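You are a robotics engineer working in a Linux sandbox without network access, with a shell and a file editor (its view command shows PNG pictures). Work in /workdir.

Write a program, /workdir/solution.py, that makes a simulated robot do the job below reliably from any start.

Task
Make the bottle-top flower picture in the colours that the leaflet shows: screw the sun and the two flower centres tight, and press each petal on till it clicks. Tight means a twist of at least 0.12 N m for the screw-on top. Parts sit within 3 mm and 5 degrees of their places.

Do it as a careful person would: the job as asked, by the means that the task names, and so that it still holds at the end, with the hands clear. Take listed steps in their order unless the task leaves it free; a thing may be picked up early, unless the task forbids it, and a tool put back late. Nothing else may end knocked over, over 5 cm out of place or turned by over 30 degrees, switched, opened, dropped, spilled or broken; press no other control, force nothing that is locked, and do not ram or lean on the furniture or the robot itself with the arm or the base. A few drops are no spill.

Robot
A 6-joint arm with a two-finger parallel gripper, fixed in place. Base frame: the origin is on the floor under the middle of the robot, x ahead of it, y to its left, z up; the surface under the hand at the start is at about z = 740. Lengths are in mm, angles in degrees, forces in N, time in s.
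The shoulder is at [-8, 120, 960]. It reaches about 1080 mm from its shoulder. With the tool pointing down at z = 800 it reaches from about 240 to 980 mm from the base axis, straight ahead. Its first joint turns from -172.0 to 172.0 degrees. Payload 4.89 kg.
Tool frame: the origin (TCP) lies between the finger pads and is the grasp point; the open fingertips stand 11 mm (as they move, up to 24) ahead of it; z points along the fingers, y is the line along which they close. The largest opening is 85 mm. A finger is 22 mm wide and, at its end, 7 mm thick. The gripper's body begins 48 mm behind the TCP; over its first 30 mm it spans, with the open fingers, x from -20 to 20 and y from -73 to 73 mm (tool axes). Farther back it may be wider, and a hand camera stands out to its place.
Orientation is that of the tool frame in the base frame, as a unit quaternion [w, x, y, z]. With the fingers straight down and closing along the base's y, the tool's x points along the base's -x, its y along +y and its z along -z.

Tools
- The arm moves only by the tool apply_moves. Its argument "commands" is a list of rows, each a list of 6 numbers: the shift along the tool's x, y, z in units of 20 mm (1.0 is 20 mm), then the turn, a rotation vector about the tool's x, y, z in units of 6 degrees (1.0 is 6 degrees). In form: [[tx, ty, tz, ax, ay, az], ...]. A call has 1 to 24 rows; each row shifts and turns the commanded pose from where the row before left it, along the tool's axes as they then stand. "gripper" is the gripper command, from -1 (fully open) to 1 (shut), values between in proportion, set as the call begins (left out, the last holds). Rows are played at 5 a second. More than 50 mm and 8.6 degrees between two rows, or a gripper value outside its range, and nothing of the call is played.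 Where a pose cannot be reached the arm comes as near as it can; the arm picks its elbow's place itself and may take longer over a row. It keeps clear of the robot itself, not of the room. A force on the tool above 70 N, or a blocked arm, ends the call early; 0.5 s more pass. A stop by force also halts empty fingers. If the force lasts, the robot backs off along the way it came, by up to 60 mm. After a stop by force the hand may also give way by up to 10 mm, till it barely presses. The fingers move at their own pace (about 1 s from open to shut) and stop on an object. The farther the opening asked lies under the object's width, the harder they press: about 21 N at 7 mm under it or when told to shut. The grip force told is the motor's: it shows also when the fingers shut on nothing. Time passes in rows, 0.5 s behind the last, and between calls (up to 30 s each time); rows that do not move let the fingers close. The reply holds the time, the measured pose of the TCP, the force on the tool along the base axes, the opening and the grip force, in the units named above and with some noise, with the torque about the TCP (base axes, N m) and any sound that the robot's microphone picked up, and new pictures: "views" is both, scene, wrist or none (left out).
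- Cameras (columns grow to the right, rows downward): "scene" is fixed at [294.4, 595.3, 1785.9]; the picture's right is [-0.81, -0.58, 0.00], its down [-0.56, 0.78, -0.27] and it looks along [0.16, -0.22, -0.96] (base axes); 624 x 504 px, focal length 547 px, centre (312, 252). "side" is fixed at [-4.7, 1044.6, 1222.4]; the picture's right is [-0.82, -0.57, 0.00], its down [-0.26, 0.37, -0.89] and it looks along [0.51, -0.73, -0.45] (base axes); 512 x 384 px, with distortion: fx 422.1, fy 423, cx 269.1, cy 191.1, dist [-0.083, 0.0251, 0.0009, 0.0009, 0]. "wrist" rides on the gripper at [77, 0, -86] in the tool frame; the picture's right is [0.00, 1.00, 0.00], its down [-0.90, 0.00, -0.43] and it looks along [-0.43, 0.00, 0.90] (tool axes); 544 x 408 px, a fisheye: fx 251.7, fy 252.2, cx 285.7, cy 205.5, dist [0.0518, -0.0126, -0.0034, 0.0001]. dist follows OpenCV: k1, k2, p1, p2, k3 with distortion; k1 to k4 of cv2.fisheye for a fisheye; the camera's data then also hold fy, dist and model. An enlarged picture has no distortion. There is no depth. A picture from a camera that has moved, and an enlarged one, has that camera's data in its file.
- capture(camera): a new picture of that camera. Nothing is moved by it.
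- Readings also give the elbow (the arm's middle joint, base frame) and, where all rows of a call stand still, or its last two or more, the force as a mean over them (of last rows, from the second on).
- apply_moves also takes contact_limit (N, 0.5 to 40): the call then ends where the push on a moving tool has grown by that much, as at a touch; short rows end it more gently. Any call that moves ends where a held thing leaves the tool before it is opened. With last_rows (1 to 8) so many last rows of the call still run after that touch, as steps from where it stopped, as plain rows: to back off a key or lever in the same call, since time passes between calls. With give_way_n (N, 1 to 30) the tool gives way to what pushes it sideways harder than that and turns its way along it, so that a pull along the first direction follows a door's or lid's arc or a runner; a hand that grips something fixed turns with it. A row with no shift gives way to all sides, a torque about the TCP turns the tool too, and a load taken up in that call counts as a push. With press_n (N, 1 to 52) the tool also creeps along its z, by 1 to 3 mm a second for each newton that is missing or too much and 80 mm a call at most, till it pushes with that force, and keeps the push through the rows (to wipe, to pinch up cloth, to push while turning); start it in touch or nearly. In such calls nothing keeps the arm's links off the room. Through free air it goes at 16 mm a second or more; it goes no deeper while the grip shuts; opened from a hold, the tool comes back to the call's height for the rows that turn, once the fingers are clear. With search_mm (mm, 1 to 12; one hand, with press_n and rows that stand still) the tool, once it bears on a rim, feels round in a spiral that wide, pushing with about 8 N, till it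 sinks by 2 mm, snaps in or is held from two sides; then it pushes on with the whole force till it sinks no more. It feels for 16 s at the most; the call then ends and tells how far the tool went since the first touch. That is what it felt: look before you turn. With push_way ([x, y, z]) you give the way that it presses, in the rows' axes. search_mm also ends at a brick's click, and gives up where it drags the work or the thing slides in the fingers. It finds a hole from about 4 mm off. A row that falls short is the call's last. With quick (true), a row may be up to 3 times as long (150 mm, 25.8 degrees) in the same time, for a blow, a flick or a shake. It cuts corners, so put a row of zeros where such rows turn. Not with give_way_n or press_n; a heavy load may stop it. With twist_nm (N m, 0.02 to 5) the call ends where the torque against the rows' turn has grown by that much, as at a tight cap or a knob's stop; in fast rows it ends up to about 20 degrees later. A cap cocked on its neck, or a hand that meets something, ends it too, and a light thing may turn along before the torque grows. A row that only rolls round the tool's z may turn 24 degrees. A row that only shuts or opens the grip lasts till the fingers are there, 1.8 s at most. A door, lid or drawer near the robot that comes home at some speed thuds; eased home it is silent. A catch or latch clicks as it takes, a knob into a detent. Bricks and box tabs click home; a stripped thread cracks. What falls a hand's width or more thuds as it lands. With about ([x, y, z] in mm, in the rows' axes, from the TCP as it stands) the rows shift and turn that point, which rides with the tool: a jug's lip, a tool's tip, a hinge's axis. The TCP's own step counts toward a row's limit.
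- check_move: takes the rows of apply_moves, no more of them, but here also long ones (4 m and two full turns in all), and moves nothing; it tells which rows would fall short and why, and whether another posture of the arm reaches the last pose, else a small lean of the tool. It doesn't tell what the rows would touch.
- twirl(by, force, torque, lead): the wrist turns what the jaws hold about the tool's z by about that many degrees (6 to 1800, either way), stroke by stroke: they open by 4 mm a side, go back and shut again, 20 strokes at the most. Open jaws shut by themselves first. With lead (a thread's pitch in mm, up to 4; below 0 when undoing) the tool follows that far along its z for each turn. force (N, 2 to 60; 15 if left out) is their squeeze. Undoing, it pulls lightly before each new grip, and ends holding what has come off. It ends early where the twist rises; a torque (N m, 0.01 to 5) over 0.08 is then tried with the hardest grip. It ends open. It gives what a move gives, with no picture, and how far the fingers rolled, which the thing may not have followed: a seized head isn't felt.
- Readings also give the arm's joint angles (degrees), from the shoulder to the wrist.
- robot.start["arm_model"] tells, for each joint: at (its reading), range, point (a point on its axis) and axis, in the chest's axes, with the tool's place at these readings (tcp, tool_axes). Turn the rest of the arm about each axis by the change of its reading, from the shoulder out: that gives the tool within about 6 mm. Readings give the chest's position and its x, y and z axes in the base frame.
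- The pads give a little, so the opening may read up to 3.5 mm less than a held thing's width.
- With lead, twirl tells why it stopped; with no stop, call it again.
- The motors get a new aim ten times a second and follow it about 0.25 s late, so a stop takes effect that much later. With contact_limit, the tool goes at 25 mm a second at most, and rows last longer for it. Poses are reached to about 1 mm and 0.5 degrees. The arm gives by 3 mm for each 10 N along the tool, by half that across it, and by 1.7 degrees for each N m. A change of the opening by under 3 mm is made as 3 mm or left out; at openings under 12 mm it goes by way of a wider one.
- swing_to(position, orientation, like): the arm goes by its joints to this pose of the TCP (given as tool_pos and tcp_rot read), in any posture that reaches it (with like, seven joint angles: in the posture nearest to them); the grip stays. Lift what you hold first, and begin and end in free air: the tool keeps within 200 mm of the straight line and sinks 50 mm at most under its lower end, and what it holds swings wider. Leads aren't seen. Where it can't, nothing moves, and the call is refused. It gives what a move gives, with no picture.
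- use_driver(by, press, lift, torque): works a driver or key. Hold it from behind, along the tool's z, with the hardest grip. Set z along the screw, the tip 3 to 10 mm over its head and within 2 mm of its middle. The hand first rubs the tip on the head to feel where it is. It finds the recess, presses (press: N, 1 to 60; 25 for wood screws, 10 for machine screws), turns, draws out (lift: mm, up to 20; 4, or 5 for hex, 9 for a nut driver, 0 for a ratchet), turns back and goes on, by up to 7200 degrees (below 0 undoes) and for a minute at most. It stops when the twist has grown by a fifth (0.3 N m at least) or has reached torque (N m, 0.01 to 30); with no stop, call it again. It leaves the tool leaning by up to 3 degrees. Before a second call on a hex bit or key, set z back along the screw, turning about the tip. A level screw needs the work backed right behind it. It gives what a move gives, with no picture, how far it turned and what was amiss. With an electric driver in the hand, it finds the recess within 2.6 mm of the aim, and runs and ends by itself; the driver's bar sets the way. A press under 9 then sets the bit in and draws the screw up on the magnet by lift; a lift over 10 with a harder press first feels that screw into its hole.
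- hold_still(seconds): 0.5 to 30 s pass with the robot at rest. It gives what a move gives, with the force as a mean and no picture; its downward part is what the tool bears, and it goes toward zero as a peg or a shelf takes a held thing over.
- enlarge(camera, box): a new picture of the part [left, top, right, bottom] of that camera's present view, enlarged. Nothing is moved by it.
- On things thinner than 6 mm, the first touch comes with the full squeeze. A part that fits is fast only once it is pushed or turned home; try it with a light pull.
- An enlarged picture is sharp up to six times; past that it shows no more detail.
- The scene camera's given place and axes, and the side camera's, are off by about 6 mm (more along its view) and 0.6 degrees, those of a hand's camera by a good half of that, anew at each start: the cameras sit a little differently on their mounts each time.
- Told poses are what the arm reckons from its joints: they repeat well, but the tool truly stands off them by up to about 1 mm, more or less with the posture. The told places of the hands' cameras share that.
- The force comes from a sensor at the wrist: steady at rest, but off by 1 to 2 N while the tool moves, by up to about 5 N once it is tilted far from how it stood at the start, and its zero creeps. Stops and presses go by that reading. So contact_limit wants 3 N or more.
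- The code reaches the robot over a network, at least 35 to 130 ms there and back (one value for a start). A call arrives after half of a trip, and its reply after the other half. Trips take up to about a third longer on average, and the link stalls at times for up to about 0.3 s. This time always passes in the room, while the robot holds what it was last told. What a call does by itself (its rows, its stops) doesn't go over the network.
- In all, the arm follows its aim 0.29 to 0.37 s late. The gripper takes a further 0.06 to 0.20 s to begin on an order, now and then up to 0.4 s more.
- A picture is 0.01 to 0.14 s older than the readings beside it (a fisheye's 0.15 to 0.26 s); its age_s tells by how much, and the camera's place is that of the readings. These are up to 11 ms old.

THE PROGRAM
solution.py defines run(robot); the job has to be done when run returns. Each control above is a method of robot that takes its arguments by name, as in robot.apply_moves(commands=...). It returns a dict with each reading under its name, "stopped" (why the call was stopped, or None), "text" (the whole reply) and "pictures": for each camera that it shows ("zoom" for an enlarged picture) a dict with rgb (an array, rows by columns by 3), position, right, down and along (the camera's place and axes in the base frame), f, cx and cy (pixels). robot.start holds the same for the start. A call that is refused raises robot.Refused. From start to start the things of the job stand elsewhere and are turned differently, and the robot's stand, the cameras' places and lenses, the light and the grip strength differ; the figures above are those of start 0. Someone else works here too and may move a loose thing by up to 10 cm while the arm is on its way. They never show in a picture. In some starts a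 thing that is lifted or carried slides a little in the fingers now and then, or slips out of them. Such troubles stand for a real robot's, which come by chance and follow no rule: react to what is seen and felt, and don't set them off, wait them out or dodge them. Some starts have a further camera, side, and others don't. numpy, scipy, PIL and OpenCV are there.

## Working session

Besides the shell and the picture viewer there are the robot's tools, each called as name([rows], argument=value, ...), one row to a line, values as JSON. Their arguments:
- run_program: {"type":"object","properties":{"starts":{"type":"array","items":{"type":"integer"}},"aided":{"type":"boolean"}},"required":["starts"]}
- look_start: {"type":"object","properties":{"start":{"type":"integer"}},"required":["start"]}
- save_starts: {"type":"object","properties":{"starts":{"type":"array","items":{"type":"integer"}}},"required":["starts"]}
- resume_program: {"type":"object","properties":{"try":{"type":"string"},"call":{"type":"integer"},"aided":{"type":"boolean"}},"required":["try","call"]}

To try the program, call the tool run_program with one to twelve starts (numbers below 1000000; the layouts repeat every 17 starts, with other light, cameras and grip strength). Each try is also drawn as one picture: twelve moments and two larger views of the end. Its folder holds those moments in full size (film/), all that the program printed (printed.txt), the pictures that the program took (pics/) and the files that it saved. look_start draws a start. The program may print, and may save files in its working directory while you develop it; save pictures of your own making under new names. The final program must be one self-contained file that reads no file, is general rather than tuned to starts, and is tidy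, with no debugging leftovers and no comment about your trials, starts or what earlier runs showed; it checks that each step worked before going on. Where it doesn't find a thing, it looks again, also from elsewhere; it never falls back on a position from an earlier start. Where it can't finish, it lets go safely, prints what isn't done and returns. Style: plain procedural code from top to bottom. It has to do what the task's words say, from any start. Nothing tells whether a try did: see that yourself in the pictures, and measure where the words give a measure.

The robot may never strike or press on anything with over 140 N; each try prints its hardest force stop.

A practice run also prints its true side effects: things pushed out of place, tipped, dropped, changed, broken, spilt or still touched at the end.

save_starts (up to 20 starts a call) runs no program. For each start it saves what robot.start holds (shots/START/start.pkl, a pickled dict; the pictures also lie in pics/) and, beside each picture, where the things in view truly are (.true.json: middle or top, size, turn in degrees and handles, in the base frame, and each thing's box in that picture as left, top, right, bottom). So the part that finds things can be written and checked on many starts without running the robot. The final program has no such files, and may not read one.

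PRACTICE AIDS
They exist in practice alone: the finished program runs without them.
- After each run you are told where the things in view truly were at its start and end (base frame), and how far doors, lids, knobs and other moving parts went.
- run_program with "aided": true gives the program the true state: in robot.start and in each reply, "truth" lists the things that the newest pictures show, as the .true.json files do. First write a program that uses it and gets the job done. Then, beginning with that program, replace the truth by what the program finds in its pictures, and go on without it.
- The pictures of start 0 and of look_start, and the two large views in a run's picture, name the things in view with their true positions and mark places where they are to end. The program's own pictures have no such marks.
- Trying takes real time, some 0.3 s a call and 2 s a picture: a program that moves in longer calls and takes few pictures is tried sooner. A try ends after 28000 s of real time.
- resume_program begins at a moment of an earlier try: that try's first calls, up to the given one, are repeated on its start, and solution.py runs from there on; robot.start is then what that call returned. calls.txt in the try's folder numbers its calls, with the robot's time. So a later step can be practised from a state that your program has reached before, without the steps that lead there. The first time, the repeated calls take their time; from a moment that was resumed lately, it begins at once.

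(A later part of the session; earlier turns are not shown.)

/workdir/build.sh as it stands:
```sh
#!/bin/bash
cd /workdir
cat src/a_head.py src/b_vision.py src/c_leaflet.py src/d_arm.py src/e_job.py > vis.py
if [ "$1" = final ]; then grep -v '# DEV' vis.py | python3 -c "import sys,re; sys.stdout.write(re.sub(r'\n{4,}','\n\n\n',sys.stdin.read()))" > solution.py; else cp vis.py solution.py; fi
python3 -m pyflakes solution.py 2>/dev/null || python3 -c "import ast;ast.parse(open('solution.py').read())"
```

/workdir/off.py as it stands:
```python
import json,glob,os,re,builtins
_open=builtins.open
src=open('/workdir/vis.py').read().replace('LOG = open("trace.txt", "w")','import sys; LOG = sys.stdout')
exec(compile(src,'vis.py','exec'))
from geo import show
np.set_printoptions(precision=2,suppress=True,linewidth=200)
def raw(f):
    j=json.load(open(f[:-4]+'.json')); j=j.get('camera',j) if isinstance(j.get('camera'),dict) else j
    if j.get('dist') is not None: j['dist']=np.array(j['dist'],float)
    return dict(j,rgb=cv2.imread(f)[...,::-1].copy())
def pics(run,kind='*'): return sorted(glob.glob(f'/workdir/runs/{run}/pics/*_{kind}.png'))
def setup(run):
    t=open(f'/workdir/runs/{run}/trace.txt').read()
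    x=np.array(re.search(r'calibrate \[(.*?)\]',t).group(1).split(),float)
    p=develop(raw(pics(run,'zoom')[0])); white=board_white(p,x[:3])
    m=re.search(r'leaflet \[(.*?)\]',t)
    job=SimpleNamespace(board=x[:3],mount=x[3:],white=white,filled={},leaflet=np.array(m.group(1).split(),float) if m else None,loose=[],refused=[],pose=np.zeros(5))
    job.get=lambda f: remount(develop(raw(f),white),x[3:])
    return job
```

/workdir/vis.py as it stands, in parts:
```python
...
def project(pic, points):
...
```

run_program(starts=[5,6,11], aided=true)

```text
start 5: the program ran to its end; ended at 252 s after 178 calls; force stops 0; side effects: none; picture: runs/019_start5/film.png
truly, at the start (base frame, mm): screw-on top middle [719.0, 567.0, 747.0], turned -135.0 degrees; screw-on top middle [536.0, 85.0, 747.0], turned -38.0 degrees; screw-on top middle [894.0, 23.0, 747.0], turned -70.0 degrees; press-on top middle [484.0, 299.0, 746.0], turned 64.0 degrees; press-on top middle [730.0, -9.0, 746.0], turned 130.0 degrees; press-on top middle [431.0, 297.0, 746.0], turned -94.0 degrees; press-on top middle [473.0, 358.0, 746.0], turned -17.0 degrees; press-on top middle [667.0, 15.0, 746.0], turned 117.0 degrees; press-on top middle [612.0, 538.0, 746.0], turned 27.0 degrees; press-on top middle [691.0, 88.0, 746.0], turned 7.0 degrees; press-on top middle [475.0, 87.0, 746.0], turned -104.0 degrees; press-on top middle [390.0, 460.0, 746.0], turned 21.0 degrees; press-on top middle [534.0, 603.0, 746.0], turned 68.0 degrees
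truly, at the end (base frame, mm): screw-on top middle [670.0, 636.0, 747.0], turned -137.0 degrees; screw-on top middle [586.0, 140.0, 767.0], turned -32.0 degrees; screw-on top middle [773.0, 107.0, 747.0], turned -87.0 degrees; press-on top middle [589.0, 331.0, 766.0], turned 35.0 degrees; press-on top middle [703.0, 379.0, 771.0], turned 173.0 degrees; press-on top middle [643.0, 340.0, 766.0], turned -173.0 degrees; press-on top middle [697.0, 429.0, 771.0], turned 11.0 degrees; press-on top middle [728.0, 428.0, 766.0], turned -30.0 degrees; press-on top middle [667.0, 222.0, 771.0], turned -71.0 degrees; press-on top middle [677.0, 283.0, 771.0], turned 40.0 degrees; press-on top middle [623.0, 193.0, 766.0], turned -137.0 degrees; press-on top middle [483.0, 329.0, 746.0], turned 3.0 degrees; press-on top middle [649.0, 305.0, 771.0], turned 67.0 degrees; picture board middle [648.0, 300.0, 757.0], turned -90.0 degrees; flower picture leaflet middle [917.0, 300.0, 873.0], turned -90.0 degrees
The leaflet shows: orange, white, yellow, purple, pink, purple, purple, pink, red, blue, red, red, blue
0 4 9 [ 135. -208.] [([124.0, -193.0], 747.0, 0)]
1 2 5 [ -63. -160.] [([-63.0, -159.0], 767.0, 0)]
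2 setback the yellow top has been moved
3 4 9 [-68.  29.] [([-59.0, 32.0], 766.0, 0)]
4 11 11 [ 40. 136.] [([80.0, 128.0], 766.0, 180)]
5 6 6 [ 48. 132.] [([49.0, 130.0], 771.0, 22)]
6 9 11 [-1. 48.] [([-5.0, 41.0], 766.0, 0)]
7 9 11 [60. 47.] [([55.0, 80.0], 771.0, 22)]
8 13 13 [ 13. -77.] [([19.0, -77.0], 771.0, 22)]
9 6 6 [ 26. -15.] [([26.0, -15.0], 771.0, 20)]
10 4 6 [ -45. -118.] [([-26.0, -106.0], 766.0, 0)]
11 5 11 [-131.   57.] [([-165.0, 30.0], 746.0, 180)]
12 10 9 [7. 2.] [([1.0, 6.0], 771.0, 22)]

start 6: the program ran to its end; ended at 254 s after 178 calls; force stops 0; side effects: none; picture: runs/019_start6/film.png
truly, at the start (base frame, mm): screw-on top middle [644.0, 594.0, 747.0], turned -170.0 degrees; screw-on top middle [716.0, -12.0, 747.0], turned 7.0 degrees; screw-on top middle [414.0, 157.0, 747.0], turned 2.0 degrees; press-on top middle [793.0, 513.0, 746.0], turned -39.0 degrees; press-on top middle [740.0, -64.0, 746.0], turned -113.0 degrees; press-on top middle [500.0, 586.0, 746.0], turned 147.0 degrees; press-on top middle [532.0, 506.0, 746.0], turned -49.0 degrees; press-on top middle [563.0, -21.0, 746.0], turned 46.0 degrees; press-on top middle [428.0, 421.0, 746.0], turned 2.0 degrees; press-on top middle [646.0, -43.0, 746.0], turned -162.0 degrees; press-on top middle [452.0, -106.0, 746.0], turned -45.0 degrees; press-on top middle [322.0, 520.0, 746.0], turned 50.0 degrees; press-on top middle [375.0, 273.0, 746.0], turned -96.0 degrees; picture board middle [598.0, 250.0, 757.0], turned -90.0 degrees; flower picture leaflet middle [850.0, 248.0, 873.0], turned -91.0 degrees
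truly, at the end (base frame, mm): screw-on top middle [657.0, 284.0, 767.0], turned -133.0 degrees; screw-on top middle [696.0, 44.0, 747.0], turned 36.0 degrees; screw-on top middle [416.0, 135.0, 747.0], turned -107.0 degrees; press-on top middle [713.0, 455.0, 746.0], turned -20.0 degrees; press-on top middle [717.0, 138.0, 756.0], turned 26.0 degrees; press-on top middle [660.0, 345.0, 767.0], turned 101.0 degrees; press-on top middle [554.0, 498.0, 746.0], turned -5.0 degrees; press-on top middle [661.0, 400.0, 766.0], turned -81.0 degrees; press-on top middle [646.0, 189.0, 775.0], turned -119.0 degrees; press-on top middle [622.0, -11.0, 746.0], turned -168.0 degrees; press-on top middle [441.0, -61.0, 746.0], turned -100.0 degrees; press-on top middle [369.0, 485.0, 746.0], turned 51.0 degrees; press-on top middle [503.0, 235.0, 766.0], turned -147.0 degrees; picture board middle [598.0, 250.0, 757.0], turned -90.0 degrees; flower picture leaflet middle [850.0, 248.0, 873.0], turned -91.0 degrees
The leaflet shows: orange, white, yellow, purple, pink, purple, purple, pink, red, blue, red, red, blue
0 2 10 [-146.  -89.] [([-183.0, -114.0], 747.0, 180)]
1 2 7 [  91. -189.] [([97.0, -205.0], 747.0, 0)]
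2 9 9 [61. 77.] [([59.0, 35.0], 767.0, 180)]
3 1 5 [-40. 229.] [([-44.0, 249.0], 746.0, 0)]
4 11 10 [ 63. 109.] [([63.0, 152.0], 766.0, 180)]
5 6 8 [ 80. 169.] [([63.0, 151.0], 766.0, 180)]
6 9 8 [66. 92.] [([62.0, 96.0], 767.0, 0)]
7 5 10 [  91. -127.] [([118.0, -111.0], 756.0, 121)]
8 11 12 [  1. -54.] [([47.0, -60.0], 775.0, 90)]
9 7 15 [-104.  -10.] [([-95.0, -14.0], 766.0, 0)]
10 3 9 [ -88. -252.] [([-158.0, -310.0], 746.0, 180)]
11 setback the red top has been moved
12 2 6 [  38. -217.] [([23.0, -260.0], 746.0, 0)]

start 11: the program ran to its end; ended at 263 s after 185 calls; force stops 0; side effects: none; picture: runs/019_start11/film.png
truly, at the start (base frame, mm): screw-on top middle [884.0, 71.0, 747.0], turned -68.0 degrees; screw-on top middle [641.0, -431.0, 747.0], turned 26.0 degrees; screw-on top middle [823.0, -475.0, 747.0], turned 66.0 degrees; press-on top middle [935.0, 128.0, 746.0], turned 63.0 degrees; press-on top middle [595.0, -522.0, 746.0], turned 50.0 degrees; press-on top middle [466.0, -207.0, 746.0], turned -43.0 degrees; press-on top middle [527.0, 55.0, 746.0], turned 76.0 degrees; press-on top middle [694.0, -502.0, 746.0], turned -69.0 degrees; press-on top middle [721.0, 192.0, 746.0], turned -43.0 degrees; press-on top middle [708.0, -593.0, 746.0], turned -108.0 degrees; press-on top middle [515.0, -319.0, 746.0], turned 35.0 degrees; press-on top middle [724.0, 80.0, 746.0], turned -139.0 degrees; press-on top middle [616.0, 14.0, 746.0], turned 122.0 degrees; picture board middle [698.0, -200.0, 757.0], turned -90.0 degrees
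truly, at the end (base frame, mm): screw-on top middle [849.0, 4.0, 747.0], turned -15.0 degrees; screw-on top middle [729.0, -461.0, 747.0], turned 59.0 degrees; screw-on top middle [880.0, -434.0, 759.0], turned -160.0 degrees; press-on top middle [915.0, 93.0, 746.0], turned -85.0 degrees; press-on top middle [741.0, -140.0, 771.0], turned 36.0 degrees; press-on top middle [425.0, -222.0, 746.0], turned -120.0 degrees; press-on top middle [583.0, 8.0, 746.0], turned 72.0 degrees; press-on top middle [732.0, -199.0, 766.0], turned -85.0 degrees; press-on top middle [709.0, -280.0, 777.0], turned -103.0 degrees; press-on top middle [730.0, -235.0, 771.0], turned -38.0 degrees; press-on top middle [629.0, -292.0, 766.0], turned 37.0 degrees; press-on top middle [724.0, -266.0, 766.0], turned -170.0 degrees; press-on top middle [651.0, 9.0, 755.0], turned -117.0 degrees; picture board middle [698.0, -200.0, 757.0], turned -90.0 degrees; flower picture leaflet middle [973.0, -215.0, 873.0], turned -93.0 degrees
The leaflet shows: orange, white, yellow, purple, pink, purple, purple, pink, red, blue, red, red, blue
0 2 6 [  89. -208.] [([181.0, -233.0], 759.0, 87)]
1 3 11 [ -34. -171.] [([30.0, -259.0], 747.0, 180)]
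2 4 9 [121. 176.] [([151.0, 206.0], 747.0, 180)]
3 2 13 [-187.    7.] [([-273.0, -20.0], 746.0, 180)]
4 7 9 [ 29. -24.] [([34.0, -0.0], 766.0, 0)]
5 2 8 [-113.  212.] [([-115.0, 210.0], 746.0, 0)]
6 1 9 [215. 298.] [([217.0, 294.0], 746.0, 180)]
7 12 11 [44. 59.] [([43.0, 62.0], 771.0, 24)]
8 3 6 [-81. -93.] [([-70.0, -90.0], 766.0, 0)]
9 1 7 [-64. 182.] [([-47.0, 211.0], 755.0, 90)]
10 9 9 [ 26. -66.] [([25.0, -65.0], 766.0, 0)]
11 12 12 [ 13. -77.] [([10.0, -78.0], 777.0, 6)]
12 9 10 [ 28. -60.] [([32.0, -33.0], 771.0, 21)]
```

```bash
cd /workdir && python3 - <<'E'
from off import *
ims=[]
for r in ('019_start5','019_start6','019_start11'):
    f=pics(r,'wrist')[-1]; im=raw(f)['rgb']; ims.append(cv2.resize(im[20:330,70:480],None,fx=1.55,fy=1.55,interpolation=cv2.INTER_CUBIC))
cv2.imwrite('my/t.png',np.hstack(ims)[...,::-1])
E
```

```text
(no output)
```

View /workdir/my/t.png

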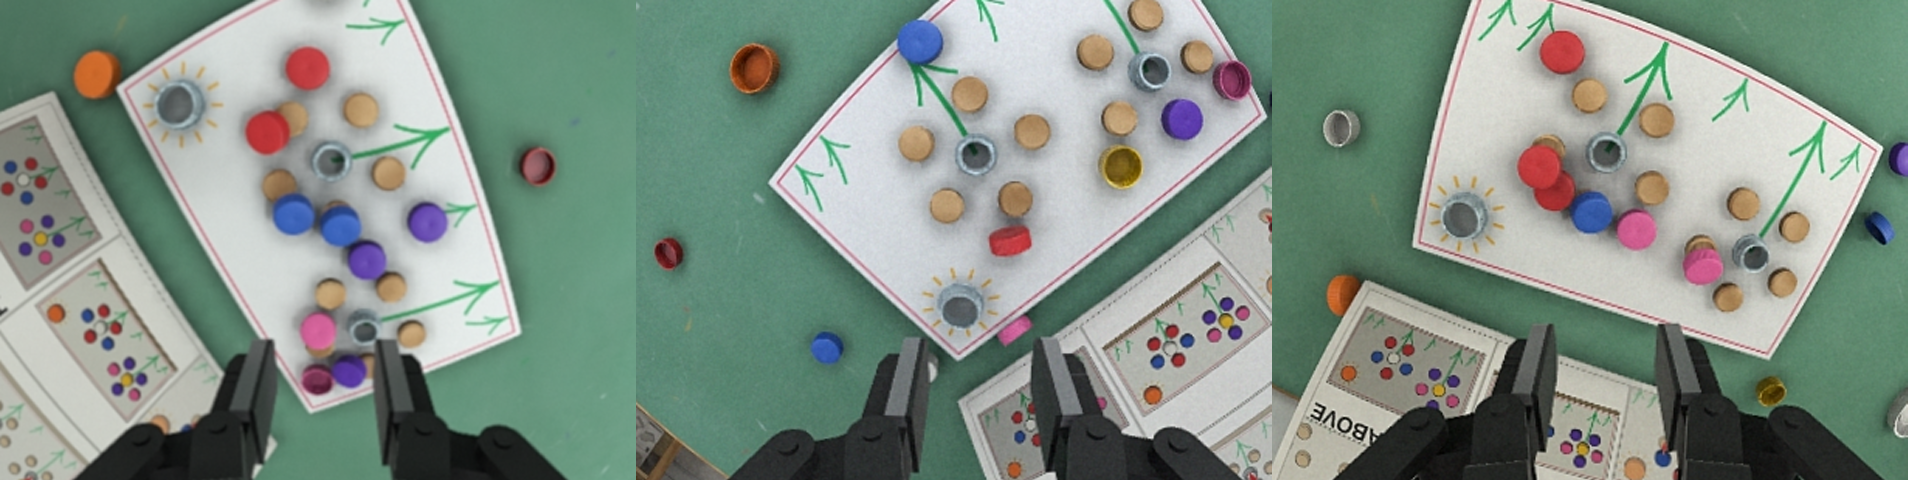

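```bash
cd /workdir && cp solution.py drop_test.py && ./build.sh
```

```text
(no output)
```

run_program(starts=[34,35,36,37,39,40,41,42,43,44,45,48])

```text
start 34: the program ran to its end; ended at 621 s after 307 calls; force stops 0; side effects: none; picture: runs/020_start34/film.png
truly, at the start (base frame, mm): screw-on top middle [426.0, 464.0, 747.0], turned -129.0 degrees; screw-on top middle [679.0, 110.0, 747.0], turned -82.0 degrees; screw-on top middle [601.0, -73.0, 747.0], turned -69.0 degrees; press-on top middle [706.0, 591.0, 746.0], turned -96.0 degrees; press-on top middle [533.0, 126.0, 746.0], turned 108.0 degrees; press-on top middle [654.0, 637.0, 746.0], turned -175.0 degrees; press-on top middle [393.0, 550.0, 746.0], turned -69.0 degrees; press-on top middle [625.0, 78.0, 746.0], turned -167.0 degrees; press-on top middle [759.0, 636.0, 746.0], turned 19.0 degrees; press-on top middle [407.0, 184.0, 746.0], turned 14.0 degrees; press-on top middle [475.0, 63.0, 746.0], turned -1.0 degrees; press-on top middle [329.0, 681.0, 746.0], turned -138.0 degrees; press-on top middle [405.0, 661.0, 746.0], turned 83.0 degrees; picture board middle [598.0, 350.0, 757.0], turned -90.0 degrees; flower picture leaflet middle [849.0, 368.0, 873.0], turned -87.0 degrees
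truly, at the end (base frame, mm): screw-on top middle [618.0, 444.0, 770.0], turned 36.0 degrees; screw-on top middle [584.0, 310.0, 770.0], turned 74.0 degrees; screw-on top middle [663.0, 221.0, 770.0], turned 144.0 degrees; press-on top middle [660.0, 444.0, 766.0], turned -57.0 degrees; press-on top middle [632.0, 484.0, 766.0], turned 141.0 degrees; press-on top middle [584.0, 420.0, 766.0], turned 155.0 degrees; press-on top middle [585.0, 470.0, 766.0], turned -111.0 degrees; press-on top middle [631.0, 404.0, 766.0], turned 166.0 degrees; press-on top middle [551.0, 335.0, 766.0], turned -8.0 degrees; press-on top middle [598.0, 350.0, 766.0], turned 38.0 degrees; press-on top middle [626.0, 309.0, 766.0], turned 41.0 degrees; press-on top middle [550.0, 286.0, 766.0], turned 173.0 degrees; press-on top middle [597.0, 270.0, 766.0], turned 101.0 degrees; picture board middle [597.0, 350.0, 757.0], turned -91.0 degrees; flower picture leaflet middle [849.0, 368.0, 873.0], turned -87.0 degrees
The leaflet shows: orange, white, yellow, purple, pink, purple, purple, pink, red, blue, red, red, blue
Setback: the top has slid in the fingers
Done: all tops are fitted.

start 35: the program ran to its end; ended at 576 s after 274 calls; force stops 0; side effects: none; picture: runs/020_start35/film.png
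truly, at the start (base frame, mm): screw-on top middle [638.0, 517.0, 747.0], turned -101.0 degrees; screw-on top middle [503.0, 93.0, 747.0], turned -1.0 degrees; screw-on top middle [848.0, 52.0, 747.0], turned 93.0 degrees; press-on top middle [540.0, 188.0, 746.0], turned 87.0 degrees; press-on top middle [633.0, -79.0, 746.0], turned -165.0 degrees; press-on top middle [749.0, 509.0, 746.0], turned 72.0 degrees; press-on top middle [714.0, 572.0, 746.0], turned -118.0 degrees; press-on top middle [792.0, -42.0, 746.0], turned -120.0 degrees; press-on top middle [484.0, 442.0, 746.0], turned -161.0 degrees; press-on top middle [476.0, -54.0, 746.0], turned -140.0 degrees; press-on top middle [907.0, -43.0, 746.0], turned 34.0 degrees; press-on top middle [521.0, 322.0, 746.0], turned 115.0 degrees; press-on top middle [807.0, 462.0, 746.0], turned -60.0 degrees; picture board middle [698.0, 250.0, 757.0], turned -90.0 degrees
truly, at the end (base frame, mm): screw-on top middle [721.0, 345.0, 770.0], turned 76.0 degrees; screw-on top middle [684.0, 212.0, 770.0], turned -158.0 degrees; screw-on top middle [762.0, 121.0, 770.0], turned -79.0 degrees; press-on top middle [763.0, 344.0, 766.0], turned 111.0 degrees; press-on top middle [732.0, 305.0, 766.0], turned -177.0 degrees; press-on top middle [688.0, 371.0, 766.0], turned 48.0 degrees; press-on top middle [686.0, 322.0, 766.0], turned -139.0 degrees; press-on top middle [735.0, 385.0, 766.0], turned -75.0 degrees; press-on top middle [651.0, 237.0, 766.0], turned 170.0 degrees; press-on top middle [696.0, 171.0, 766.0], turned -148.0 degrees; press-on top middle [650.0, 188.0, 766.0], turned 48.0 degrees; press-on top middle [726.0, 210.0, 766.0], turned 121.0 degrees; press-on top middle [699.0, 251.0, 766.0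], turned -50.0 degrees; picture board middle [698.0, 251.0, 757.0], turned -92.0 degrees; flower picture leaflet middle [971.0, 309.0, 873.0], turned -92.0 degrees
The leaflet shows: orange, white, yellow, purple, pink, purple, purple, pink, red, blue, red, red, blue
Done: all tops are fitted.

start 36: the program ran to its end; ended at 587 s after 300 calls; force stops 0; side effects: none; picture: runs/020_start36/film.png
truly, at the start (base frame, mm): screw-on top middle [708.0, 638.0, 747.0], turned 1.0 degrees; screw-on top middle [493.0, 313.0, 747.0], turned 139.0 degrees; screw-on top middle [512.0, -12.0, 747.0], turned 96.0 degrees; press-on top middle [471.0, 601.0, 746.0], turned -103.0 degrees; press-on top middle [776.0, -45.0, 746.0], turned 178.0 degrees; press-on top middle [780.0, 667.0, 746.0], turned -144.0 degrees; press-on top middle [524.0, 399.0, 746.0], turned -149.0 degrees; press-on top middle [737.0, 51.0, 746.0], turned -131.0 degrees; press-on top middle [808.0, 599.0, 746.0], turned -161.0 degrees; press-on top middle [900.0, 40.0, 746.0], turned 5.0 degrees; press-on top middle [596.0, 37.0, 746.0], turned -50.0 degrees; press-on top middle [632.0, 614.0, 746.0], turned -65.0 degrees; press-on top middle [539.0, 453.0, 746.0], turned -103.0 degrees
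truly, at the end (base frame, mm): screw-on top middle [718.0, 444.0, 770.0], turned 145.0 degrees; screw-on top middle [686.0, 309.0, 770.0], turned -36.0 degrees; screw-on top middle [765.0, 221.0, 770.0], turned -69.0 degrees; press-on top middle [684.0, 419.0, 766.0], turned -142.0 degrees; press-on top middle [731.0, 404.0, 766.0], turned 159.0 degrees; press-on top middle [684.0, 469.0, 766.0], turned 174.0 degrees; press-on top middle [760.0, 444.0, 766.0], turned -146.0 degrees; press-on top middle [731.0, 484.0, 766.0], turned -93.0 degrees; press-on top middle [652.0, 334.0, 766.0], turned 163.0 degrees; press-on top middle [699.0, 269.0, 766.0], turned -22.0 degrees; press-on top middle [652.0, 284.0, 766.0], turned -36.0 degrees; press-on top middle [728.0, 309.0, 766.0], turned -70.0 degrees; press-on top middle [699.0, 349.0, 766.0], turned -101.0 degrees; picture board middle [698.0, 349.0, 757.0], turned -90.0 degrees; flower picture leaflet middle [979.0, 345.0, 873.0], turned -91.0 degrees
The leaflet shows: orange, white, yellow, purple, pink, purple, purple, pink, red, blue, red, red, blue
Done: all tops are fitted.

start 37: the program ran to its end; ended at 587 s after 286 calls; force stops 0; side effects: none; picture: runs/020_start37/film.png
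truly, at the start (base frame, mm): screw-on top middle [438.0, 347.0, 747.0], turned -91.0 degrees; screw-on top middle [742.0, 93.0, 747.0], turned -179.0 degrees; screw-on top middle [864.0, 42.0, 747.0], turned 147.0 degrees; press-on top middle [662.0, 714.0, 746.0], turned 149.0 degrees; press-on top middle [693.0, -3.0, 746.0], turned -58.0 degrees; press-on top middle [588.0, 717.0, 746.0], turned 35.0 degrees; press-on top middle [419.0, 509.0, 746.0], turned -94.0 degrees; press-on top middle [390.0, 208.0, 746.0], turned -131.0 degrees; press-on top middle [384.0, 385.0, 746.0], turned -78.0 degrees; press-on top middle [580.0, 110.0, 746.0], turned 50.0 degrees; press-on top middle [547.0, 49.0, 746.0], turned -100.0 degrees; press-on top middle [583.0, 578.0, 746.0], turned -157.0 degrees; press-on top middle [455.0, 632.0, 746.0], turned -125.0 degrees; picture board middle [598.0, 350.0, 757.0], turned -90.0 degrees
truly, at the end (base frame, mm): screw-on top middle [617.0, 445.0, 770.0], turned 86.0 degrees; screw-on top middle [586.0, 310.0, 770.0], turned -22.0 degrees; screw-on top middle [666.0, 222.0, 770.0], turned 3.0 degrees; press-on top middle [583.0, 420.0, 766.0], turned 113.0 degrees; press-on top middle [630.0, 405.0, 766.0], turned -78.0 degrees; press-on top middle [583.0, 470.0, 766.0], turned -7.0 degrees; press-on top middle [659.0, 445.0, 766.0], turned -106.0 degrees; press-on top middle [630.0, 485.0, 766.0], turned -110.0 degrees; press-on top middle [628.0, 310.0, 766.0], turned -93.0 degrees; press-on top middle [599.0, 350.0, 766.0], turned 86.0 degrees; press-on top middle [552.0, 285.0, 766.0], turned -85.0 degrees; press-on top middle [551.0, 335.0, 767.0], turned 170.0 degrees; press-on top middle [599.0, 270.0, 766.0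], turned -103.0 degrees; picture board middle [598.0, 350.0, 757.0], turned -90.0 degrees; flower picture leaflet middle [852.0, 344.0, 873.0], turned -91.0 degrees
The leaflet shows: orange, white, yellow, purple, pink, purple, purple, pink, red, blue, red, red, blue
Done: all tops are fitted.

start 39: the program ran to its end; ended at 623 s after 365 calls; force stops 0; side effects: none; picture: runs/020_start39/film.png
truly, at the start (base frame, mm): screw-on top middle [719.0, 567.0, 747.0], turned -135.0 degrees; screw-on top middle [536.0, 85.0, 747.0], turned -38.0 degrees; screw-on top middle [894.0, 23.0, 747.0], turned -70.0 degrees; press-on top middle [484.0, 299.0, 746.0], turned 64.0 degrees; press-on top middle [730.0, -9.0, 746.0], turned 130.0 degrees; press-on top middle [431.0, 297.0, 746.0], turned -94.0 degrees; press-on top middle [473.0, 358.0, 746.0], turned -17.0 degrees; press-on top middle [667.0, 15.0, 746.0], turned 117.0 degrees; press-on top middle [612.0, 538.0, 746.0], turned 27.0 degrees; press-on top middle [691.0, 88.0, 746.0], turned 7.0 degrees; press-on top middle [475.0, 87.0, 746.0], turned -104.0 degrees; press-on top middle [390.0, 460.0, 746.0], turned 21.0 degrees; press-on top middle [534.0, 603.0, 746.0], turned 68.0 degrees; picture board middle [648.0, 300.0, 757.0], turned -90.0 degrees
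truly, at the end (base frame, mm): screw-on top middle [667.0, 395.0, 770.0], turned 39.0 degrees; screw-on top middle [634.0, 260.0, 770.0], turned -121.0 degrees; screw-on top middle [713.0, 172.0, 774.0], turned -112.0 degrees; press-on top middle [709.0, 395.0, 766.0], turned 75.0 degrees; press-on top middle [679.0, 355.0, 766.0], turned 108.0 degrees; press-on top middle [633.0, 371.0, 766.0], turned -109.0 degrees; press-on top middle [633.0, 420.0, 766.0], turned -42.0 degrees; press-on top middle [680.0, 435.0, 766.0], turned 161.0 degrees; press-on top middle [676.0, 260.0, 766.0], turned 19.0 degrees; press-on top middle [647.0, 300.0, 766.0], turned 43.0 degrees; press-on top middle [600.0, 285.0, 766.0], turned -98.0 degrees; press-on top middle [600.0, 236.0, 766.0], turned -13.0 degrees; press-on top middle [646.0, 220.0, 766.0], turned 85.0 degrees; picture board middle [646.0, 300.0, 757.0], turned -90.0 degrees; flower picture leaflet middle [917.0, 300.0, 873.0], turned -90.0 degrees
The leaflet shows: orange, white, yellow, purple, pink, purple, purple, pink, red, blue, red, red, blue
Setback: stopped in row 4: the held thing left the tool; the commanded pose is now the measured one
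Setback: the orange top has been moved
Setback: the orange top has been moved
Setback: the orange top has been moved
Setback: the orange top has been moved
Setback: no orange top lies where one seemed to be
Setback: no loose orange top is to be seen
Setback: the orange top has been moved
Setback: the orange top has been moved
Setback: the orange top has been moved
Setback: the orange top has been moved
Setback: the orange top has been moved
Not done: the orange top of the sun.

start 40: the program ran to its end; ended at 809 s after 412 calls; force stops 0; side effects: none; picture: runs/020_start40/film.png
truly, at the start (base frame, mm): screw-on top middle [644.0, 594.0, 747.0], turned -170.0 degrees; screw-on top middle [716.0, -12.0, 747.0], turned 7.0 degrees; screw-on top middle [414.0, 157.0, 747.0], turned 2.0 degrees; press-on top middle [793.0, 513.0, 746.0], turned -39.0 degrees; press-on top middle [740.0, -64.0, 746.0], turned -113.0 degrees; press-on top middle [500.0, 586.0, 746.0], turned 147.0 degrees; press-on top middle [532.0, 506.0, 746.0], turned -49.0 degrees; press-on top middle [563.0, -21.0, 746.0], turned 46.0 degrees; press-on top middle [428.0, 421.0, 746.0], turned 2.0 degrees; press-on top middle [646.0, -43.0, 746.0], turned -162.0 degrees; press-on top middle [452.0, -106.0, 746.0], turned -45.0 degrees; press-on top middle [322.0, 520.0, 746.0], turned 50.0 degrees; press-on top middle [375.0, 273.0, 746.0], turned -96.0 degrees; picture board middle [598.0, 250.0, 757.0], turned -90.0 degrees; flower picture leaflet middle [850.0, 248.0, 873.0], turned -91.0 degrees
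truly, at the end (base frame, mm): screw-on top middle [617.0, 345.0, 770.0], turned -3.0 degrees; screw-on top middle [586.0, 210.0, 770.0], turned -137.0 degrees; screw-on top middle [666.0, 122.0, 770.0], turned -175.0 degrees; press-on top middle [659.0, 345.0, 766.0], turned -81.0 degrees; press-on top middle [630.0, 385.0, 766.0], turned -62.0 degrees; press-on top middle [583.0, 370.0, 766.0], turned 109.0 degrees; press-on top middle [576.0, 490.0, 746.0], turned -93.0 degrees; press-on top middle [630.0, 305.0, 766.0], turned 21.0 degrees; press-on top middle [628.0, 210.0, 766.0], turned -1.0 degrees; press-on top middle [599.0, 170.0, 766.0], turned -177.0 degrees; press-on top middle [552.0, 185.0, 766.0], turned -5.0 degrees; press-on top middle [552.0, 235.0, 766.0], turned 5.0 degrees; press-on top middle [599.0, 250.0, 766.0], turned -162.0 degrees; picture board middle [598.0, 250.0, 757.0], turned -90.0 degrees; flower picture leaflet middle [850.0, 248.0, 873.0], turned -91.0 degrees
The leaflet shows: orange, white, yellow, purple, pink, purple, purple, pink, red, blue, red, red, blue
Setback: stopped in row 4: the held thing left the tool; the commanded pose is now the measured one
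Setback: the purple top has been moved
Setback: the pink top has been moved
Setback: no purple top lies where one seemed to be
Setback: no loose purple top is to be seen
Setback: the purple top has been moved
Setback: the petal didn't go onto its peg
Setback: the purple top has been moved
Setback: the purple top has been moved
Setback: no purple top lies where one seemed to be
Setback: no loose purple top is to be seen
Setback: the purple top has been moved
Setback: the purple top has been moved
Setback: no purple top lies where one seemed to be
Setback: no loose purple top is to be seen
Not done: the purple top of a left petal.

start 41: the program ran to its end; ended at 590 s after 287 calls; force stops 0; side effects: none; picture: runs/020_start41/film.png
truly, at the start (base frame, mm): screw-on top middle [755.0, 508.0, 747.0], turned 109.0 degrees; screw-on top middle [306.0, 179.0, 747.0], turned 30.0 degrees; screw-on top middle [754.0, -78.0, 747.0], turned -122.0 degrees; press-on top middle [560.0, 616.0, 746.0], turned -170.0 degrees; press-on top middle [568.0, 66.0, 746.0], turned -133.0 degrees; press-on top middle [612.0, 700.0, 746.0], turned -7.0 degrees; press-on top middle [678.0, 535.0, 746.0], turned -95.0 degrees; press-on top middle [623.0, -10.0, 746.0], turned 172.0 degrees; press-on top middle [790.0, 656.0, 746.0], turned -83.0 degrees; press-on top middle [639.0, 80.0, 746.0], turned -155.0 degrees; press-on top middle [515.0, -105.0, 746.0], turned -159.0 degrees; press-on top middle [480.0, 527.0, 746.0], turned -17.0 degrees; press-on top middle [625.0, 539.0, 746.0], turned 155.0 degrees
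truly, at the end (base frame, mm): screw-on top middle [617.0, 395.0, 770.0], turned -55.0 degrees; screw-on top middle [585.0, 260.0, 770.0], turned -134.0 degrees; screw-on top middle [664.0, 172.0, 770.0], turned 85.0 degrees; press-on top middle [583.0, 420.0, 766.0], turned 151.0 degrees; press-on top middle [630.0, 435.0, 766.0], turned -94.0 degrees; press-on top middle [583.0, 370.0, 766.0], turned -43.0 degrees; press-on top middle [659.0, 395.0, 766.0], turned -97.0 degrees; press-on top middle [630.0, 355.0, 766.0], turned 154.0 degrees; press-on top middle [551.0, 285.0, 766.0], turned -133.0 degrees; press-on top middle [598.0, 300.0, 766.0], turned -117.0 degrees; press-on top middle [551.0, 235.0, 766.0], turned -124.0 degrees; press-on top middle [627.0, 260.0, 766.0], turned -25.0 degrees; press-on top middle [598.0, 220.0, 767.0], turned 95.0 degrees; picture board middle [597.0, 300.0, 757.0], turned -90.0 degrees; flower picture leaflet middle [850.0, 246.0, 873.0], turned -98.0 degrees
The leaflet shows: orange, white, yellow, purple, pink, purple, purple, pink, red, blue, red, red, blue
Done: all tops are fitted.

start 42: the program ran to its end; ended at 580 s after 286 calls; force stops 0; side effects: none; picture: runs/020_start42/film.png
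truly, at the start (base frame, mm): screw-on top middle [599.0, 709.0, 747.0], turned 0.0 degrees; screw-on top middle [444.0, 133.0, 747.0], turned -162.0 degrees; screw-on top middle [671.0, 120.0, 747.0], turned 100.0 degrees; press-on top middle [512.0, 712.0, 746.0], turned -114.0 degrees; press-on top middle [399.0, 318.0, 746.0], turned 99.0 degrees; press-on top middle [809.0, 708.0, 746.0], turned -61.0 degrees; press-on top middle [426.0, 591.0, 746.0], turned 20.0 degrees; press-on top middle [698.0, 184.0, 746.0], turned -11.0 degrees; press-on top middle [369.0, 591.0, 746.0], turned -175.0 degrees; press-on top middle [509.0, 179.0, 746.0], turned 78.0 degrees; press-on top middle [607.0, 92.0, 746.0], turned -119.0 degrees; press-on top middle [426.0, 399.0, 746.0], turned -165.0 degrees; press-on top middle [434.0, 511.0, 746.0], turned 94.0 degrees; picture board middle [598.0, 400.0, 757.0], turned -90.0 degrees; flower picture leaflet middle [877.0, 349.0, 873.0], turned -91.0 degrees
truly, at the end (base frame, mm): screw-on top middle [618.0, 494.0, 770.0], turned 162.0 degrees; screw-on top middle [582.0, 360.0, 770.0], turned 41.0 degrees; screw-on top middle [660.0, 270.0, 770.0], turned -63.0 degrees; press-on top middle [585.0, 520.0, 766.0], turned -159.0 degrees; press-on top middle [632.0, 534.0, 766.0], turned 105.0 degrees; press-on top middle [583.0, 470.0, 766.0], turned -34.0 degrees; press-on top middle [660.0, 493.0, 766.0], turned 2.0 degrees; press-on top middle [630.0, 454.0, 766.0], turned 43.0 degrees; press-on top middle [549.0, 386.0, 766.0], turned 138.0 degrees; press-on top middle [594.0, 320.0, 766.0], turned 39.0 degrees; press-on top middle [548.0, 336.0, 766.0], turned -113.0 degrees; press-on top middle [624.0, 359.0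, 766.0], turned -169.0 degrees; press-on top middle [596.0, 400.0, 766.0], turned 85.0 degrees; picture board middle [595.0, 400.0, 757.0], turned -92.0 degrees; flower picture leaflet middle [877.0, 349.0, 873.0], turned -91.0 degrees
The leaflet shows: orange, white, yellow, purple, pink, purple, purple, pink, red, blue, red, red, blue
Done: all tops are fitted.

start 43: the program ran to its end; ended at 591 s after 293 calls; force stops 0; side effects: none; picture: runs/020_start43/film.png
truly, at the start (base frame, mm): screw-on top middle [650.0, 527.0, 747.0], turned 3.0 degrees; screw-on top middle [509.0, -69.0, 747.0], turned 57.0 degrees; screw-on top middle [414.0, -80.0, 747.0], turned 55.0 degrees; press-on top middle [794.0, 462.0, 746.0], turned 101.0 degrees; press-on top middle [529.0, -5.0, 746.0], turned 73.0 degrees; press-on top middle [356.0, 513.0, 746.0], turned -50.0 degrees; press-on top middle [475.0, 496.0, 746.0], turned 125.0 degrees; press-on top middle [576.0, -73.0, 746.0], turned 122.0 degrees; press-on top middle [444.0, 212.0, 746.0], turned -11.0 degrees; press-on top middle [726.0, -67.0, 746.0], turned 42.0 degrees; press-on top middle [809.0, -51.0, 746.0], turned 18.0 degrees; press-on top middle [448.0, 423.0, 746.0], turned 118.0 degrees; press-on top middle [546.0, 545.0, 746.0], turned -111.0 degrees; picture board middle [598.0, 250.0, 757.0], turned -90.0 degrees; flower picture leaflet middle [828.0, 215.0, 873.0], turned -88.0 degrees
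truly, at the end (base frame, mm): screw-on top middle [618.0, 345.0, 770.0], turned 176.0 degrees; screw-on top middle [585.0, 210.0, 770.0], turned -107.0 degrees; screw-on top middle [665.0, 122.0, 770.0], turned -89.0 degrees; press-on top middle [584.0, 320.0, 766.0], turned 83.0 degrees; press-on top middle [631.0, 385.0, 766.0], turned 124.0 degrees; press-on top middle [584.0, 370.0, 766.0], turned -100.0 degrees; press-on top middle [660.0, 345.0, 766.0], turned 119.0 degrees; press-on top middle [631.0, 305.0, 766.0], turned 110.0 degrees; press-on top middle [627.0, 210.0, 766.0], turned 10.0 degrees; press-on top middle [598.0, 170.0, 766.0], turned 27.0 degrees; press-on top middle [551.0, 186.0, 766.0], turned 81.0 degrees; press-on top middle [551.0, 235.0, 766.0], turned 87.0 degrees; press-on top middle [598.0, 250.0, 766.0], turned -113.0 degrees; picture board middle [597.0, 250.0, 757.0], turned -90.0 degrees; flower picture leaflet middle [828.0, 215.0, 873.0], turned -88.0 degrees
The leaflet shows: orange, white, yellow, purple, pink, purple, purple, pink, red, blue, red, red, blue
Setback: the purple top has been moved
Done: all tops are fitted.

start 44: the program ran to its end; ended at 599 s after 295 calls; force stops 0; side effects: none; picture: runs/020_start44/film.png
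truly, at the start (base frame, mm): screw-on top middle [655.0, 580.0, 747.0], turned -88.0 degrees; screw-on top middle [543.0, -115.0, 747.0], turned -48.0 degrees; screw-on top middle [456.0, -18.0, 747.0], turned 89.0 degrees; press-on top middle [591.0, 556.0, 746.0], turned -102.0 degrees; press-on top middle [745.0, 62.0, 746.0], turned -7.0 degrees; press-on top middle [743.0, 569.0, 746.0], turned -121.0 degrees; press-on top middle [741.0, 322.0, 746.0], turned -100.0 degrees; press-on top middle [656.0, -76.0, 746.0], turned 2.0 degrees; press-on top middle [673.0, 657.0, 746.0], turned 65.0 degrees; press-on top middle [607.0, -25.0, 746.0], turned 169.0 degrees; press-on top middle [499.0, 71.0, 746.0], turned -83.0 degrees; press-on top middle [524.0, 517.0, 746.0], turned 113.0 degrees; press-on top middle [454.0, 533.0, 746.0], turned 76.0 degrees; picture board middle [598.0, 300.0, 757.0], turned -90.0 degrees; flower picture leaflet middle [873.0, 317.0, 873.0], turned -92.0 degrees
truly, at the end (base frame, mm): screw-on top middle [617.0, 395.0, 770.0], turned 71.0 degrees; screw-on top middle [581.0, 261.0, 770.0], turned -175.0 degrees; screw-on top middle [658.0, 171.0, 770.0], turned -57.0 degrees; press-on top middle [584.0, 421.0, 766.0], turned -138.0 degrees; press-on top middle [631.0, 435.0, 766.0], turned 23.0 degrees; press-on top middle [582.0, 372.0, 766.0], turned -148.0 degrees; press-on top middle [659.0, 394.0, 766.0], turned -82.0 degrees; press-on top middle [629.0, 355.0, 766.0], turned -13.0 degrees; press-on top middle [546.0, 238.0, 766.0], turned 29.0 degrees; press-on top middle [593.0, 221.0, 766.0], turned 148.0 degrees; press-on top middle [548.0, 287.0, 766.0], turned -71.0 degrees; press-on top middle [623.0, 260.0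, 766.0], turned 104.0 degrees; press-on top middle [595.0, 301.0, 766.0], turned 64.0 degrees; picture board middle [594.0, 301.0, 757.0], turned -92.0 degrees; flower picture leaflet middle [873.0, 317.0, 873.0], turned -92.0 degrees
The leaflet shows: orange, white, yellow, purple, pink, purple, purple, pink, red, blue, red, red, blue
Setback: the yellow top has been moved
Done: all tops are fitted.

start 45: the program ran to its end; ended at 1079 s after 509 calls; force stops 0; side effects: none; picture: runs/020_start45/film.png
truly, at the start (base frame, mm): screw-on top middle [884.0, 71.0, 747.0], turned -68.0 degrees; screw-on top middle [641.0, -431.0, 747.0], turned 26.0 degrees; screw-on top middle [823.0, -475.0, 747.0], turned 66.0 degrees; press-on top middle [935.0, 128.0, 746.0], turned 63.0 degrees; press-on top middle [595.0, -522.0, 746.0], turned 50.0 degrees; press-on top middle [466.0, -207.0, 746.0], turned -43.0 degrees; press-on top middle [527.0, 55.0, 746.0], turned 76.0 degrees; press-on top middle [694.0, -502.0, 746.0], turned -69.0 degrees; press-on top middle [721.0, 192.0, 746.0], turned -43.0 degrees; press-on top middle [708.0, -593.0, 746.0], turned -108.0 degrees; press-on top middle [515.0, -319.0, 746.0], turned 35.0 degrees; press-on top middle [724.0, 80.0, 746.0], turned -139.0 degrees; press-on top middle [616.0, 14.0, 746.0], turned 122.0 degrees; picture board middle [698.0, -200.0, 757.0], turned -90.0 degrees
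truly, at the end (base frame, mm): screw-on top middle [718.0, -105.0, 770.0], turned 106.0 degrees; screw-on top middle [686.0, -240.0, 770.0], turned -159.0 degrees; screw-on top middle [765.0, -328.0, 770.0], turned -105.0 degrees; press-on top middle [684.0, -80.0, 766.0], turned 57.0 degrees; press-on top middle [736.0, 39.0, 746.0], turned 85.0 degrees; press-on top middle [684.0, -129.0, 766.0], turned 6.0 degrees; press-on top middle [760.0, -105.0, 766.0], turned 58.0 degrees; press-on top middle [731.0, -65.0, 766.0], turned -88.0 degrees; press-on top middle [652.0, -264.0, 766.0], turned -48.0 degrees; press-on top middle [699.0, -280.0, 766.0], turned -93.0 degrees; press-on top middle [728.0, -240.0, 766.0], turned 53.0 degrees; press-on top middle [652.0, -215.0, 766.0], turned -139.0 degrees; press-on top middle [699.0, -200.0, 766.0], turned 65.0 degrees; picture board middle [698.0, -200.0, 757.0], turned -90.0 degrees; flower picture leaflet middle [973.0, -215.0, 873.0], turned -93.0 degrees
The leaflet shows: orange, white, yellow, purple, pink, purple, purple, pink, red, blue, red, red, blue
Setback: the purple top has been moved
Setback: stopped in row 5: the held thing left the tool; the commanded pose is now the measured one
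Setback: the petal didn't go onto its peg
Setback: the petal didn't go onto its peg
Setback: the petal didn't go onto its peg
Setback: the petal didn't go onto its peg
Setback: the petal didn't go onto its peg
Setback: the petal didn't go onto its peg
Setback: the petal didn't go onto its peg
Setback: the petal didn't go onto its peg
Setback: the petal didn't go onto its peg
Setback: the petal didn't go onto its peg
Setback: the petal didn't go onto its peg
Not done: the pink top of a left petal.

start 48: the program ran to its end; ended at 596 s after 309 calls; force stops 0; side effects: none; picture: runs/020_start48/film.png
truly, at the start (base frame, mm): screw-on top middle [787.0, 582.0, 747.0], turned -141.0 degrees; screw-on top middle [581.0, -21.0, 747.0], turned 43.0 degrees; screw-on top middle [625.0, 107.0, 747.0], turned 9.0 degrees; press-on top middle [657.0, 619.0, 746.0], turned -67.0 degrees; press-on top middle [474.0, 219.0, 746.0], turned 162.0 degrees; press-on top middle [733.0, 657.0, 746.0], turned 125.0 degrees; press-on top middle [730.0, 586.0, 746.0], turned 131.0 degrees; press-on top middle [696.0, 25.0, 746.0], turned 10.0 degrees; press-on top middle [577.0, 621.0, 746.0], turned -57.0 degrees; press-on top middle [504.0, 111.0, 746.0], turned -154.0 degrees; press-on top middle [372.0, 129.0, 746.0], turned -153.0 degrees; press-on top middle [630.0, 678.0, 746.0], turned 2.0 degrees; press-on top middle [429.0, 438.0, 746.0], turned 162.0 degrees; picture board middle [648.0, 350.0, 757.0], turned -90.0 degrees
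truly, at the end (base frame, mm): screw-on top middle [671.0, 445.0, 770.0], turned 27.0 degrees; screw-on top middle [635.0, 311.0, 770.0], turned -96.0 degrees; screw-on top middle [713.0, 221.0, 770.0], turned -156.0 degrees; press-on top middle [637.0, 471.0, 766.0], turned -100.0 degrees; press-on top middle [684.0, 485.0, 766.0], turned -177.0 degrees; press-on top middle [636.0, 422.0, 766.0], turned 81.0 degrees; press-on top middle [712.0, 444.0, 766.0], turned 128.0 degrees; press-on top middle [683.0, 405.0, 766.0], turned -14.0 degrees; press-on top middle [677.0, 310.0, 766.0], turned -67.0 degrees; press-on top middle [647.0, 271.0, 766.0], turned 174.0 degrees; press-on top middle [601.0, 287.0, 766.0], turned -149.0 degrees; press-on top middle [602.0, 337.0, 766.0], turned 5.0 degrees; press-on top middle [649.0, 351.0, 766.0], turned 159.0 degrees; picture board middle [648.0, 351.0, 757.0], turned -91.0 degrees; flower picture leaflet middle [931.0, 376.0, 873.0], turned -90.0 degrees
The leaflet shows: orange, white, yellow, purple, pink, purple, purple, pink, red, blue, red, red, blue
Done: all tops are fitted.
```

```bash
cd /workdir && for s in 39 40 45; do echo "## $s"; grep -m1 -B4 -A9 "left the tool" runs/020_start$s/trace.txt | cut -c1-130; grep -n "" runs/020_start$s/calls.txt | head -0; done; grep -A12 "== place 11" runs/020_start37/trace.txt | cut -c1-150 | grep -E "rim|face|snap"; grep -A12 "== place 12" runs/020_start41/trace.txt | cut -c1-150| grep -E "rim|face|snap"; ls runs/020_start39/pics | sed -n 8,24p | tr '\n' ' '
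```

```text
## 39
   grip [894.45  23.1  771.    48.     0.  ] 0 [16.09]
   top orange [894.41  22.91] [-0.04 -0.19] [1.]
   hold [ 0.34 -0.09 31.2 ] [-0.61 -0.91] [0.94]
   board [ 0.2  -0.17 -0.01] [0.2 0.  0.  0.3 1.  0.7 1.  1.  1.  1. ]
   . 40.2 [715.1, 171.9, 814.4] [-0.2, -0.1, -0.1] 27.2   stopped in row 4: the held thing left the tool; the commanded pose is no
   SETBACK stopped in row 4: the held thing left the tool; the commanded pose is now the measured one [715.1  171.9  814.4    2.86
   top orange [719.84 172.07] [0.24 0.26] [0.77]
   grip [719.84 172.07 791.     3.     0.  ] 576 [44.]
   top orange [720.91 172.63] [1.07 0.56] [0.58]
   SETBACK the orange top has been moved [719.84 172.07 815.     3.     0.  ]
   top orange [719.05 171.85] [0.2  0.28] [0.73]
   grip [719.05 171.85 791.     3.     0.  ] 576 [44.]
   top orange [719.89 173.38] [0.84 1.53] [0.56]
   SETBACK the orange top has been moved [719.05 171.85 815.     3.     0.  ]
## 40
   == place 3
   top purple [532.81 505.78] [-0.08 -0.09] [1.]
   grip [532.81 505.78 767.    36.     0.  ] 0 [41.]
   top purple [533.43 506.48] [0.62 0.7 ] [1.]
   . 265.0 [629.5, 399.3, 837.6] [0.1, -0.6, -0.7] 0.0   stopped in row 4: the held thing left the tool; the commanded pose is now
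   SETBACK stopped in row 4: the held thing left the tool; the commanded pose is now the measured one [629.5  399.3  837.6   31.47
   top purple [601.73 485.89] [-0.94 -0.67] [0.65]
   grip [601.73 485.89 767.    30.     0.  ] 0 [37.38]
   top purple [601.97 486.41] [0.24 0.52] [0.58]
   SETBACK the purple top has been moved [601.73 485.89 791.    30.     0.  ]
   top purple [793.86 513.61] [ 0.24 -0.26] [0.96]
   grip [793.86 513.61 767.    72.     0.  ] 0 [19.97]
   top purple [793.95 513.78] [0.09 0.17] [0.9]
   hold [-0.06 -0.18 26.8 ] [-0.45 -0.28] [1.]
## 45
   == place 7
   top pink [ 594.19 -522.25] [-0.06  0.02] [1.]
   grip [ 594.19 -522.25  767.    -54.      0.  ] 8 [41.]
   top pink [ 594.27 -522.57] [ 0.07 -0.32] [1.]
   . 400.3 [593.4, -522.4, 848.2] [0.4, -0.3, -0.4] 0.0   stopped in row 5: the held thing left the tool; the commanded pose is no
   SETBACK stopped in row 5: the held thing left the tool; the commanded pose is now the measured one [ 593.4  -522.4   848.2   -5
   top pink [ 617.91 -535.92] [-0.07  0.02] [0.88]
   grip [ 617.91 -535.92  767.    -51.      0.  ] 13 [41.]
   top pink [ 618.25 -536.34] [ 0.34 -0.42] [0.79]
   hold [-0.15 -0.31 27.2 ] [-0.21 -0.14] [0.88]
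   board [ 1.48 -0.33  0.07] [0.  0.  1.  1.  0.9 1.  1.  1.  0.8 1.  0.  0.  0. ]
   . 423.2 [729.8, -144.5, 796.4] [0.8, -0.2, 1.2] 30.0   stopped in row 5: touch
   rim 769.2 [-0.4   0.26]
   search [ 730.2 -147.4  796.5]
   rim 761.4 [ 0.26 -0.21]
   face 773.3
   . 548.5 [552.8, 285.6, 795.6] [-7.4, -2.1, 23.5] 0.0  snap None
   rim 760.8 [0.57 0.12]
   . 579.5 [598.1, 220.1, 788.2] [0.4, -0.5, 0.2] 40.0  snap None
   face 772.9
001_scene.png 002_wrist.json 002_wrist.png 004_wrist.json 004_wrist.png 006_zoom.json 006_zoom.png 009_zoom.json 009_zoom.png 011_zoom.json 011_zoom.png 014_zoom.json 014_zoom.png 016_wrist.json 016_wrist.png 019_zoom.json 019_zoom.png 
```

```bash
cd /workdir && grep -A14 "== place 12" runs/020_start41/trace.txt | cut -c1-150 | sed -n 5,12p; grep -A14 "== place 11" runs/020_start37/trace.txt | cut -c1-150 | sed -n 5,12p; echo; grep -h snap runs/017_*/trace.txt runs/020_*/trace.txt | awk '{print $9, $8}' | sed 's/]//' | sort -k1,1n -k2,2n | awk '{if($1>1||$2<12)print}' | tr '\n' ';'; echo; grep -h snap runs/017_*/trace.txt runs/020_*/trace.txt | wc -l; grep -B3 -A3 "579.5 s" runs/020_start41/calls.txt
```

```text
   hold [-0.1  -0.07 27.4 ] [-0.04  0.99] [1.]
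   board [-0.21 -0.15 -0.02] [0.3 0.9 0.  0.  0.  0.  0.3 0.3 1.  0.9 1.  1.  1. ]
   . 578.4 [598.1, 220.1, 788.2] [0.4, -0.4, 1.3] 29.6   stopped in row 7: touch
   rim 760.8 [0.57 0.12]
   . 579.5 [598.1, 220.1, 788.2] [0.4, -0.5, 0.2] 40.0  snap None
   . 584.2 [597.8, 220.9, 796.9] [0.5, -0.3, 1.6] 0.0   stopped in row 6: touch
   face 772.9
   check 0 1.0
   hold [-0.49  0.15 26.5 ] [-0.28  0.53] [0.96]
   board [-0.02 -0.12  0.02] [0.8 0.8 0.  0.4 0.  0.  0.3 1.  0.9 0.9 0.6 1.  1. ]
   . 539.1 [553.1, 285.2, 787.9] [-0.1, -0.5, 1.2] 29.9   stopped in row 7: touch
   rim 761.4 [ 0.26 -0.21]
   . 545.0 [553.1, 285.6, 797.3] [-0.4, 0.1, 1.2] 0.0   stopped in row 6: touch
   face 773.3
   . 548.5 [552.8, 285.6, 795.6] [-7.4, -2.1, 23.5] 0.0  snap None
   == place 12

0.0 -0.1;0.0 0.0;0.0 0.2;0.0 0.4;29.4 -2.6;29.6 -1.3;29.6 -1.2;29.6 0.3;30.0 -1.6;40.0 0.2;40.3 0.4;
238
276 575.0 s enlarge
277 576.3 s apply_moves
278 578.4 s apply_moves
279 579.5 s apply_moves
280 580.9 s apply_moves
281 582.5 s apply_moves
282 584.2 s apply_moves
```

```bash
cd /workdir && python3 - <<'E'
from off import *
def after(run,t,n=1,kind='zoom'):
    calls=[l.split() for l in open(f'runs/{run}/calls.txt') if l[0].isdigit()]
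    k=[int(c[0]) for c in calls if float(c[1])>=t][0]
    return [f for f in pics(run,kind) if int(os.path.basename(f)[:3])>k][:n]
fs=after('020_start39',40.2,2)+after('020_start40',265,1)+after('020_start45',400.3,2)
ims=[cv2.resize(raw(f)['rgb'],(380,380)) for f in fs]
job=setup('019_start5')
row=[]
for f in pics('019_start5','wrist')[3:12]:
    p=job.get(f); u=project(p,np.array([[586,140,767.]]))[0].astype(int)
    if 30<u[0]<510 and 30<u[1]<300 and len(row)<5: row.append(cv2.resize(p['rgb'][u[1]-30:u[1]+30,u[0]-30:u[0]+30],(380,380),interpolation=cv2.INTER_CUBIC))
row+= [np.zeros_like(ims[0])]*(5-len(row))
cv2.imwrite('my/t.png',np.vstack([np.hstack(ims),np.hstack(row)])[...,::-1]); print(fs)
E
```

```text
['/workdir/runs/020_start39/pics/032_zoom.png', '/workdir/runs/020_start39/pics/040_zoom.png', '/workdir/runs/020_start40/pics/089_zoom.png', '/workdir/runs/020_start45/pics/172_zoom.png', '/workdir/runs/020_start45/pics/185_zoom.png']
```

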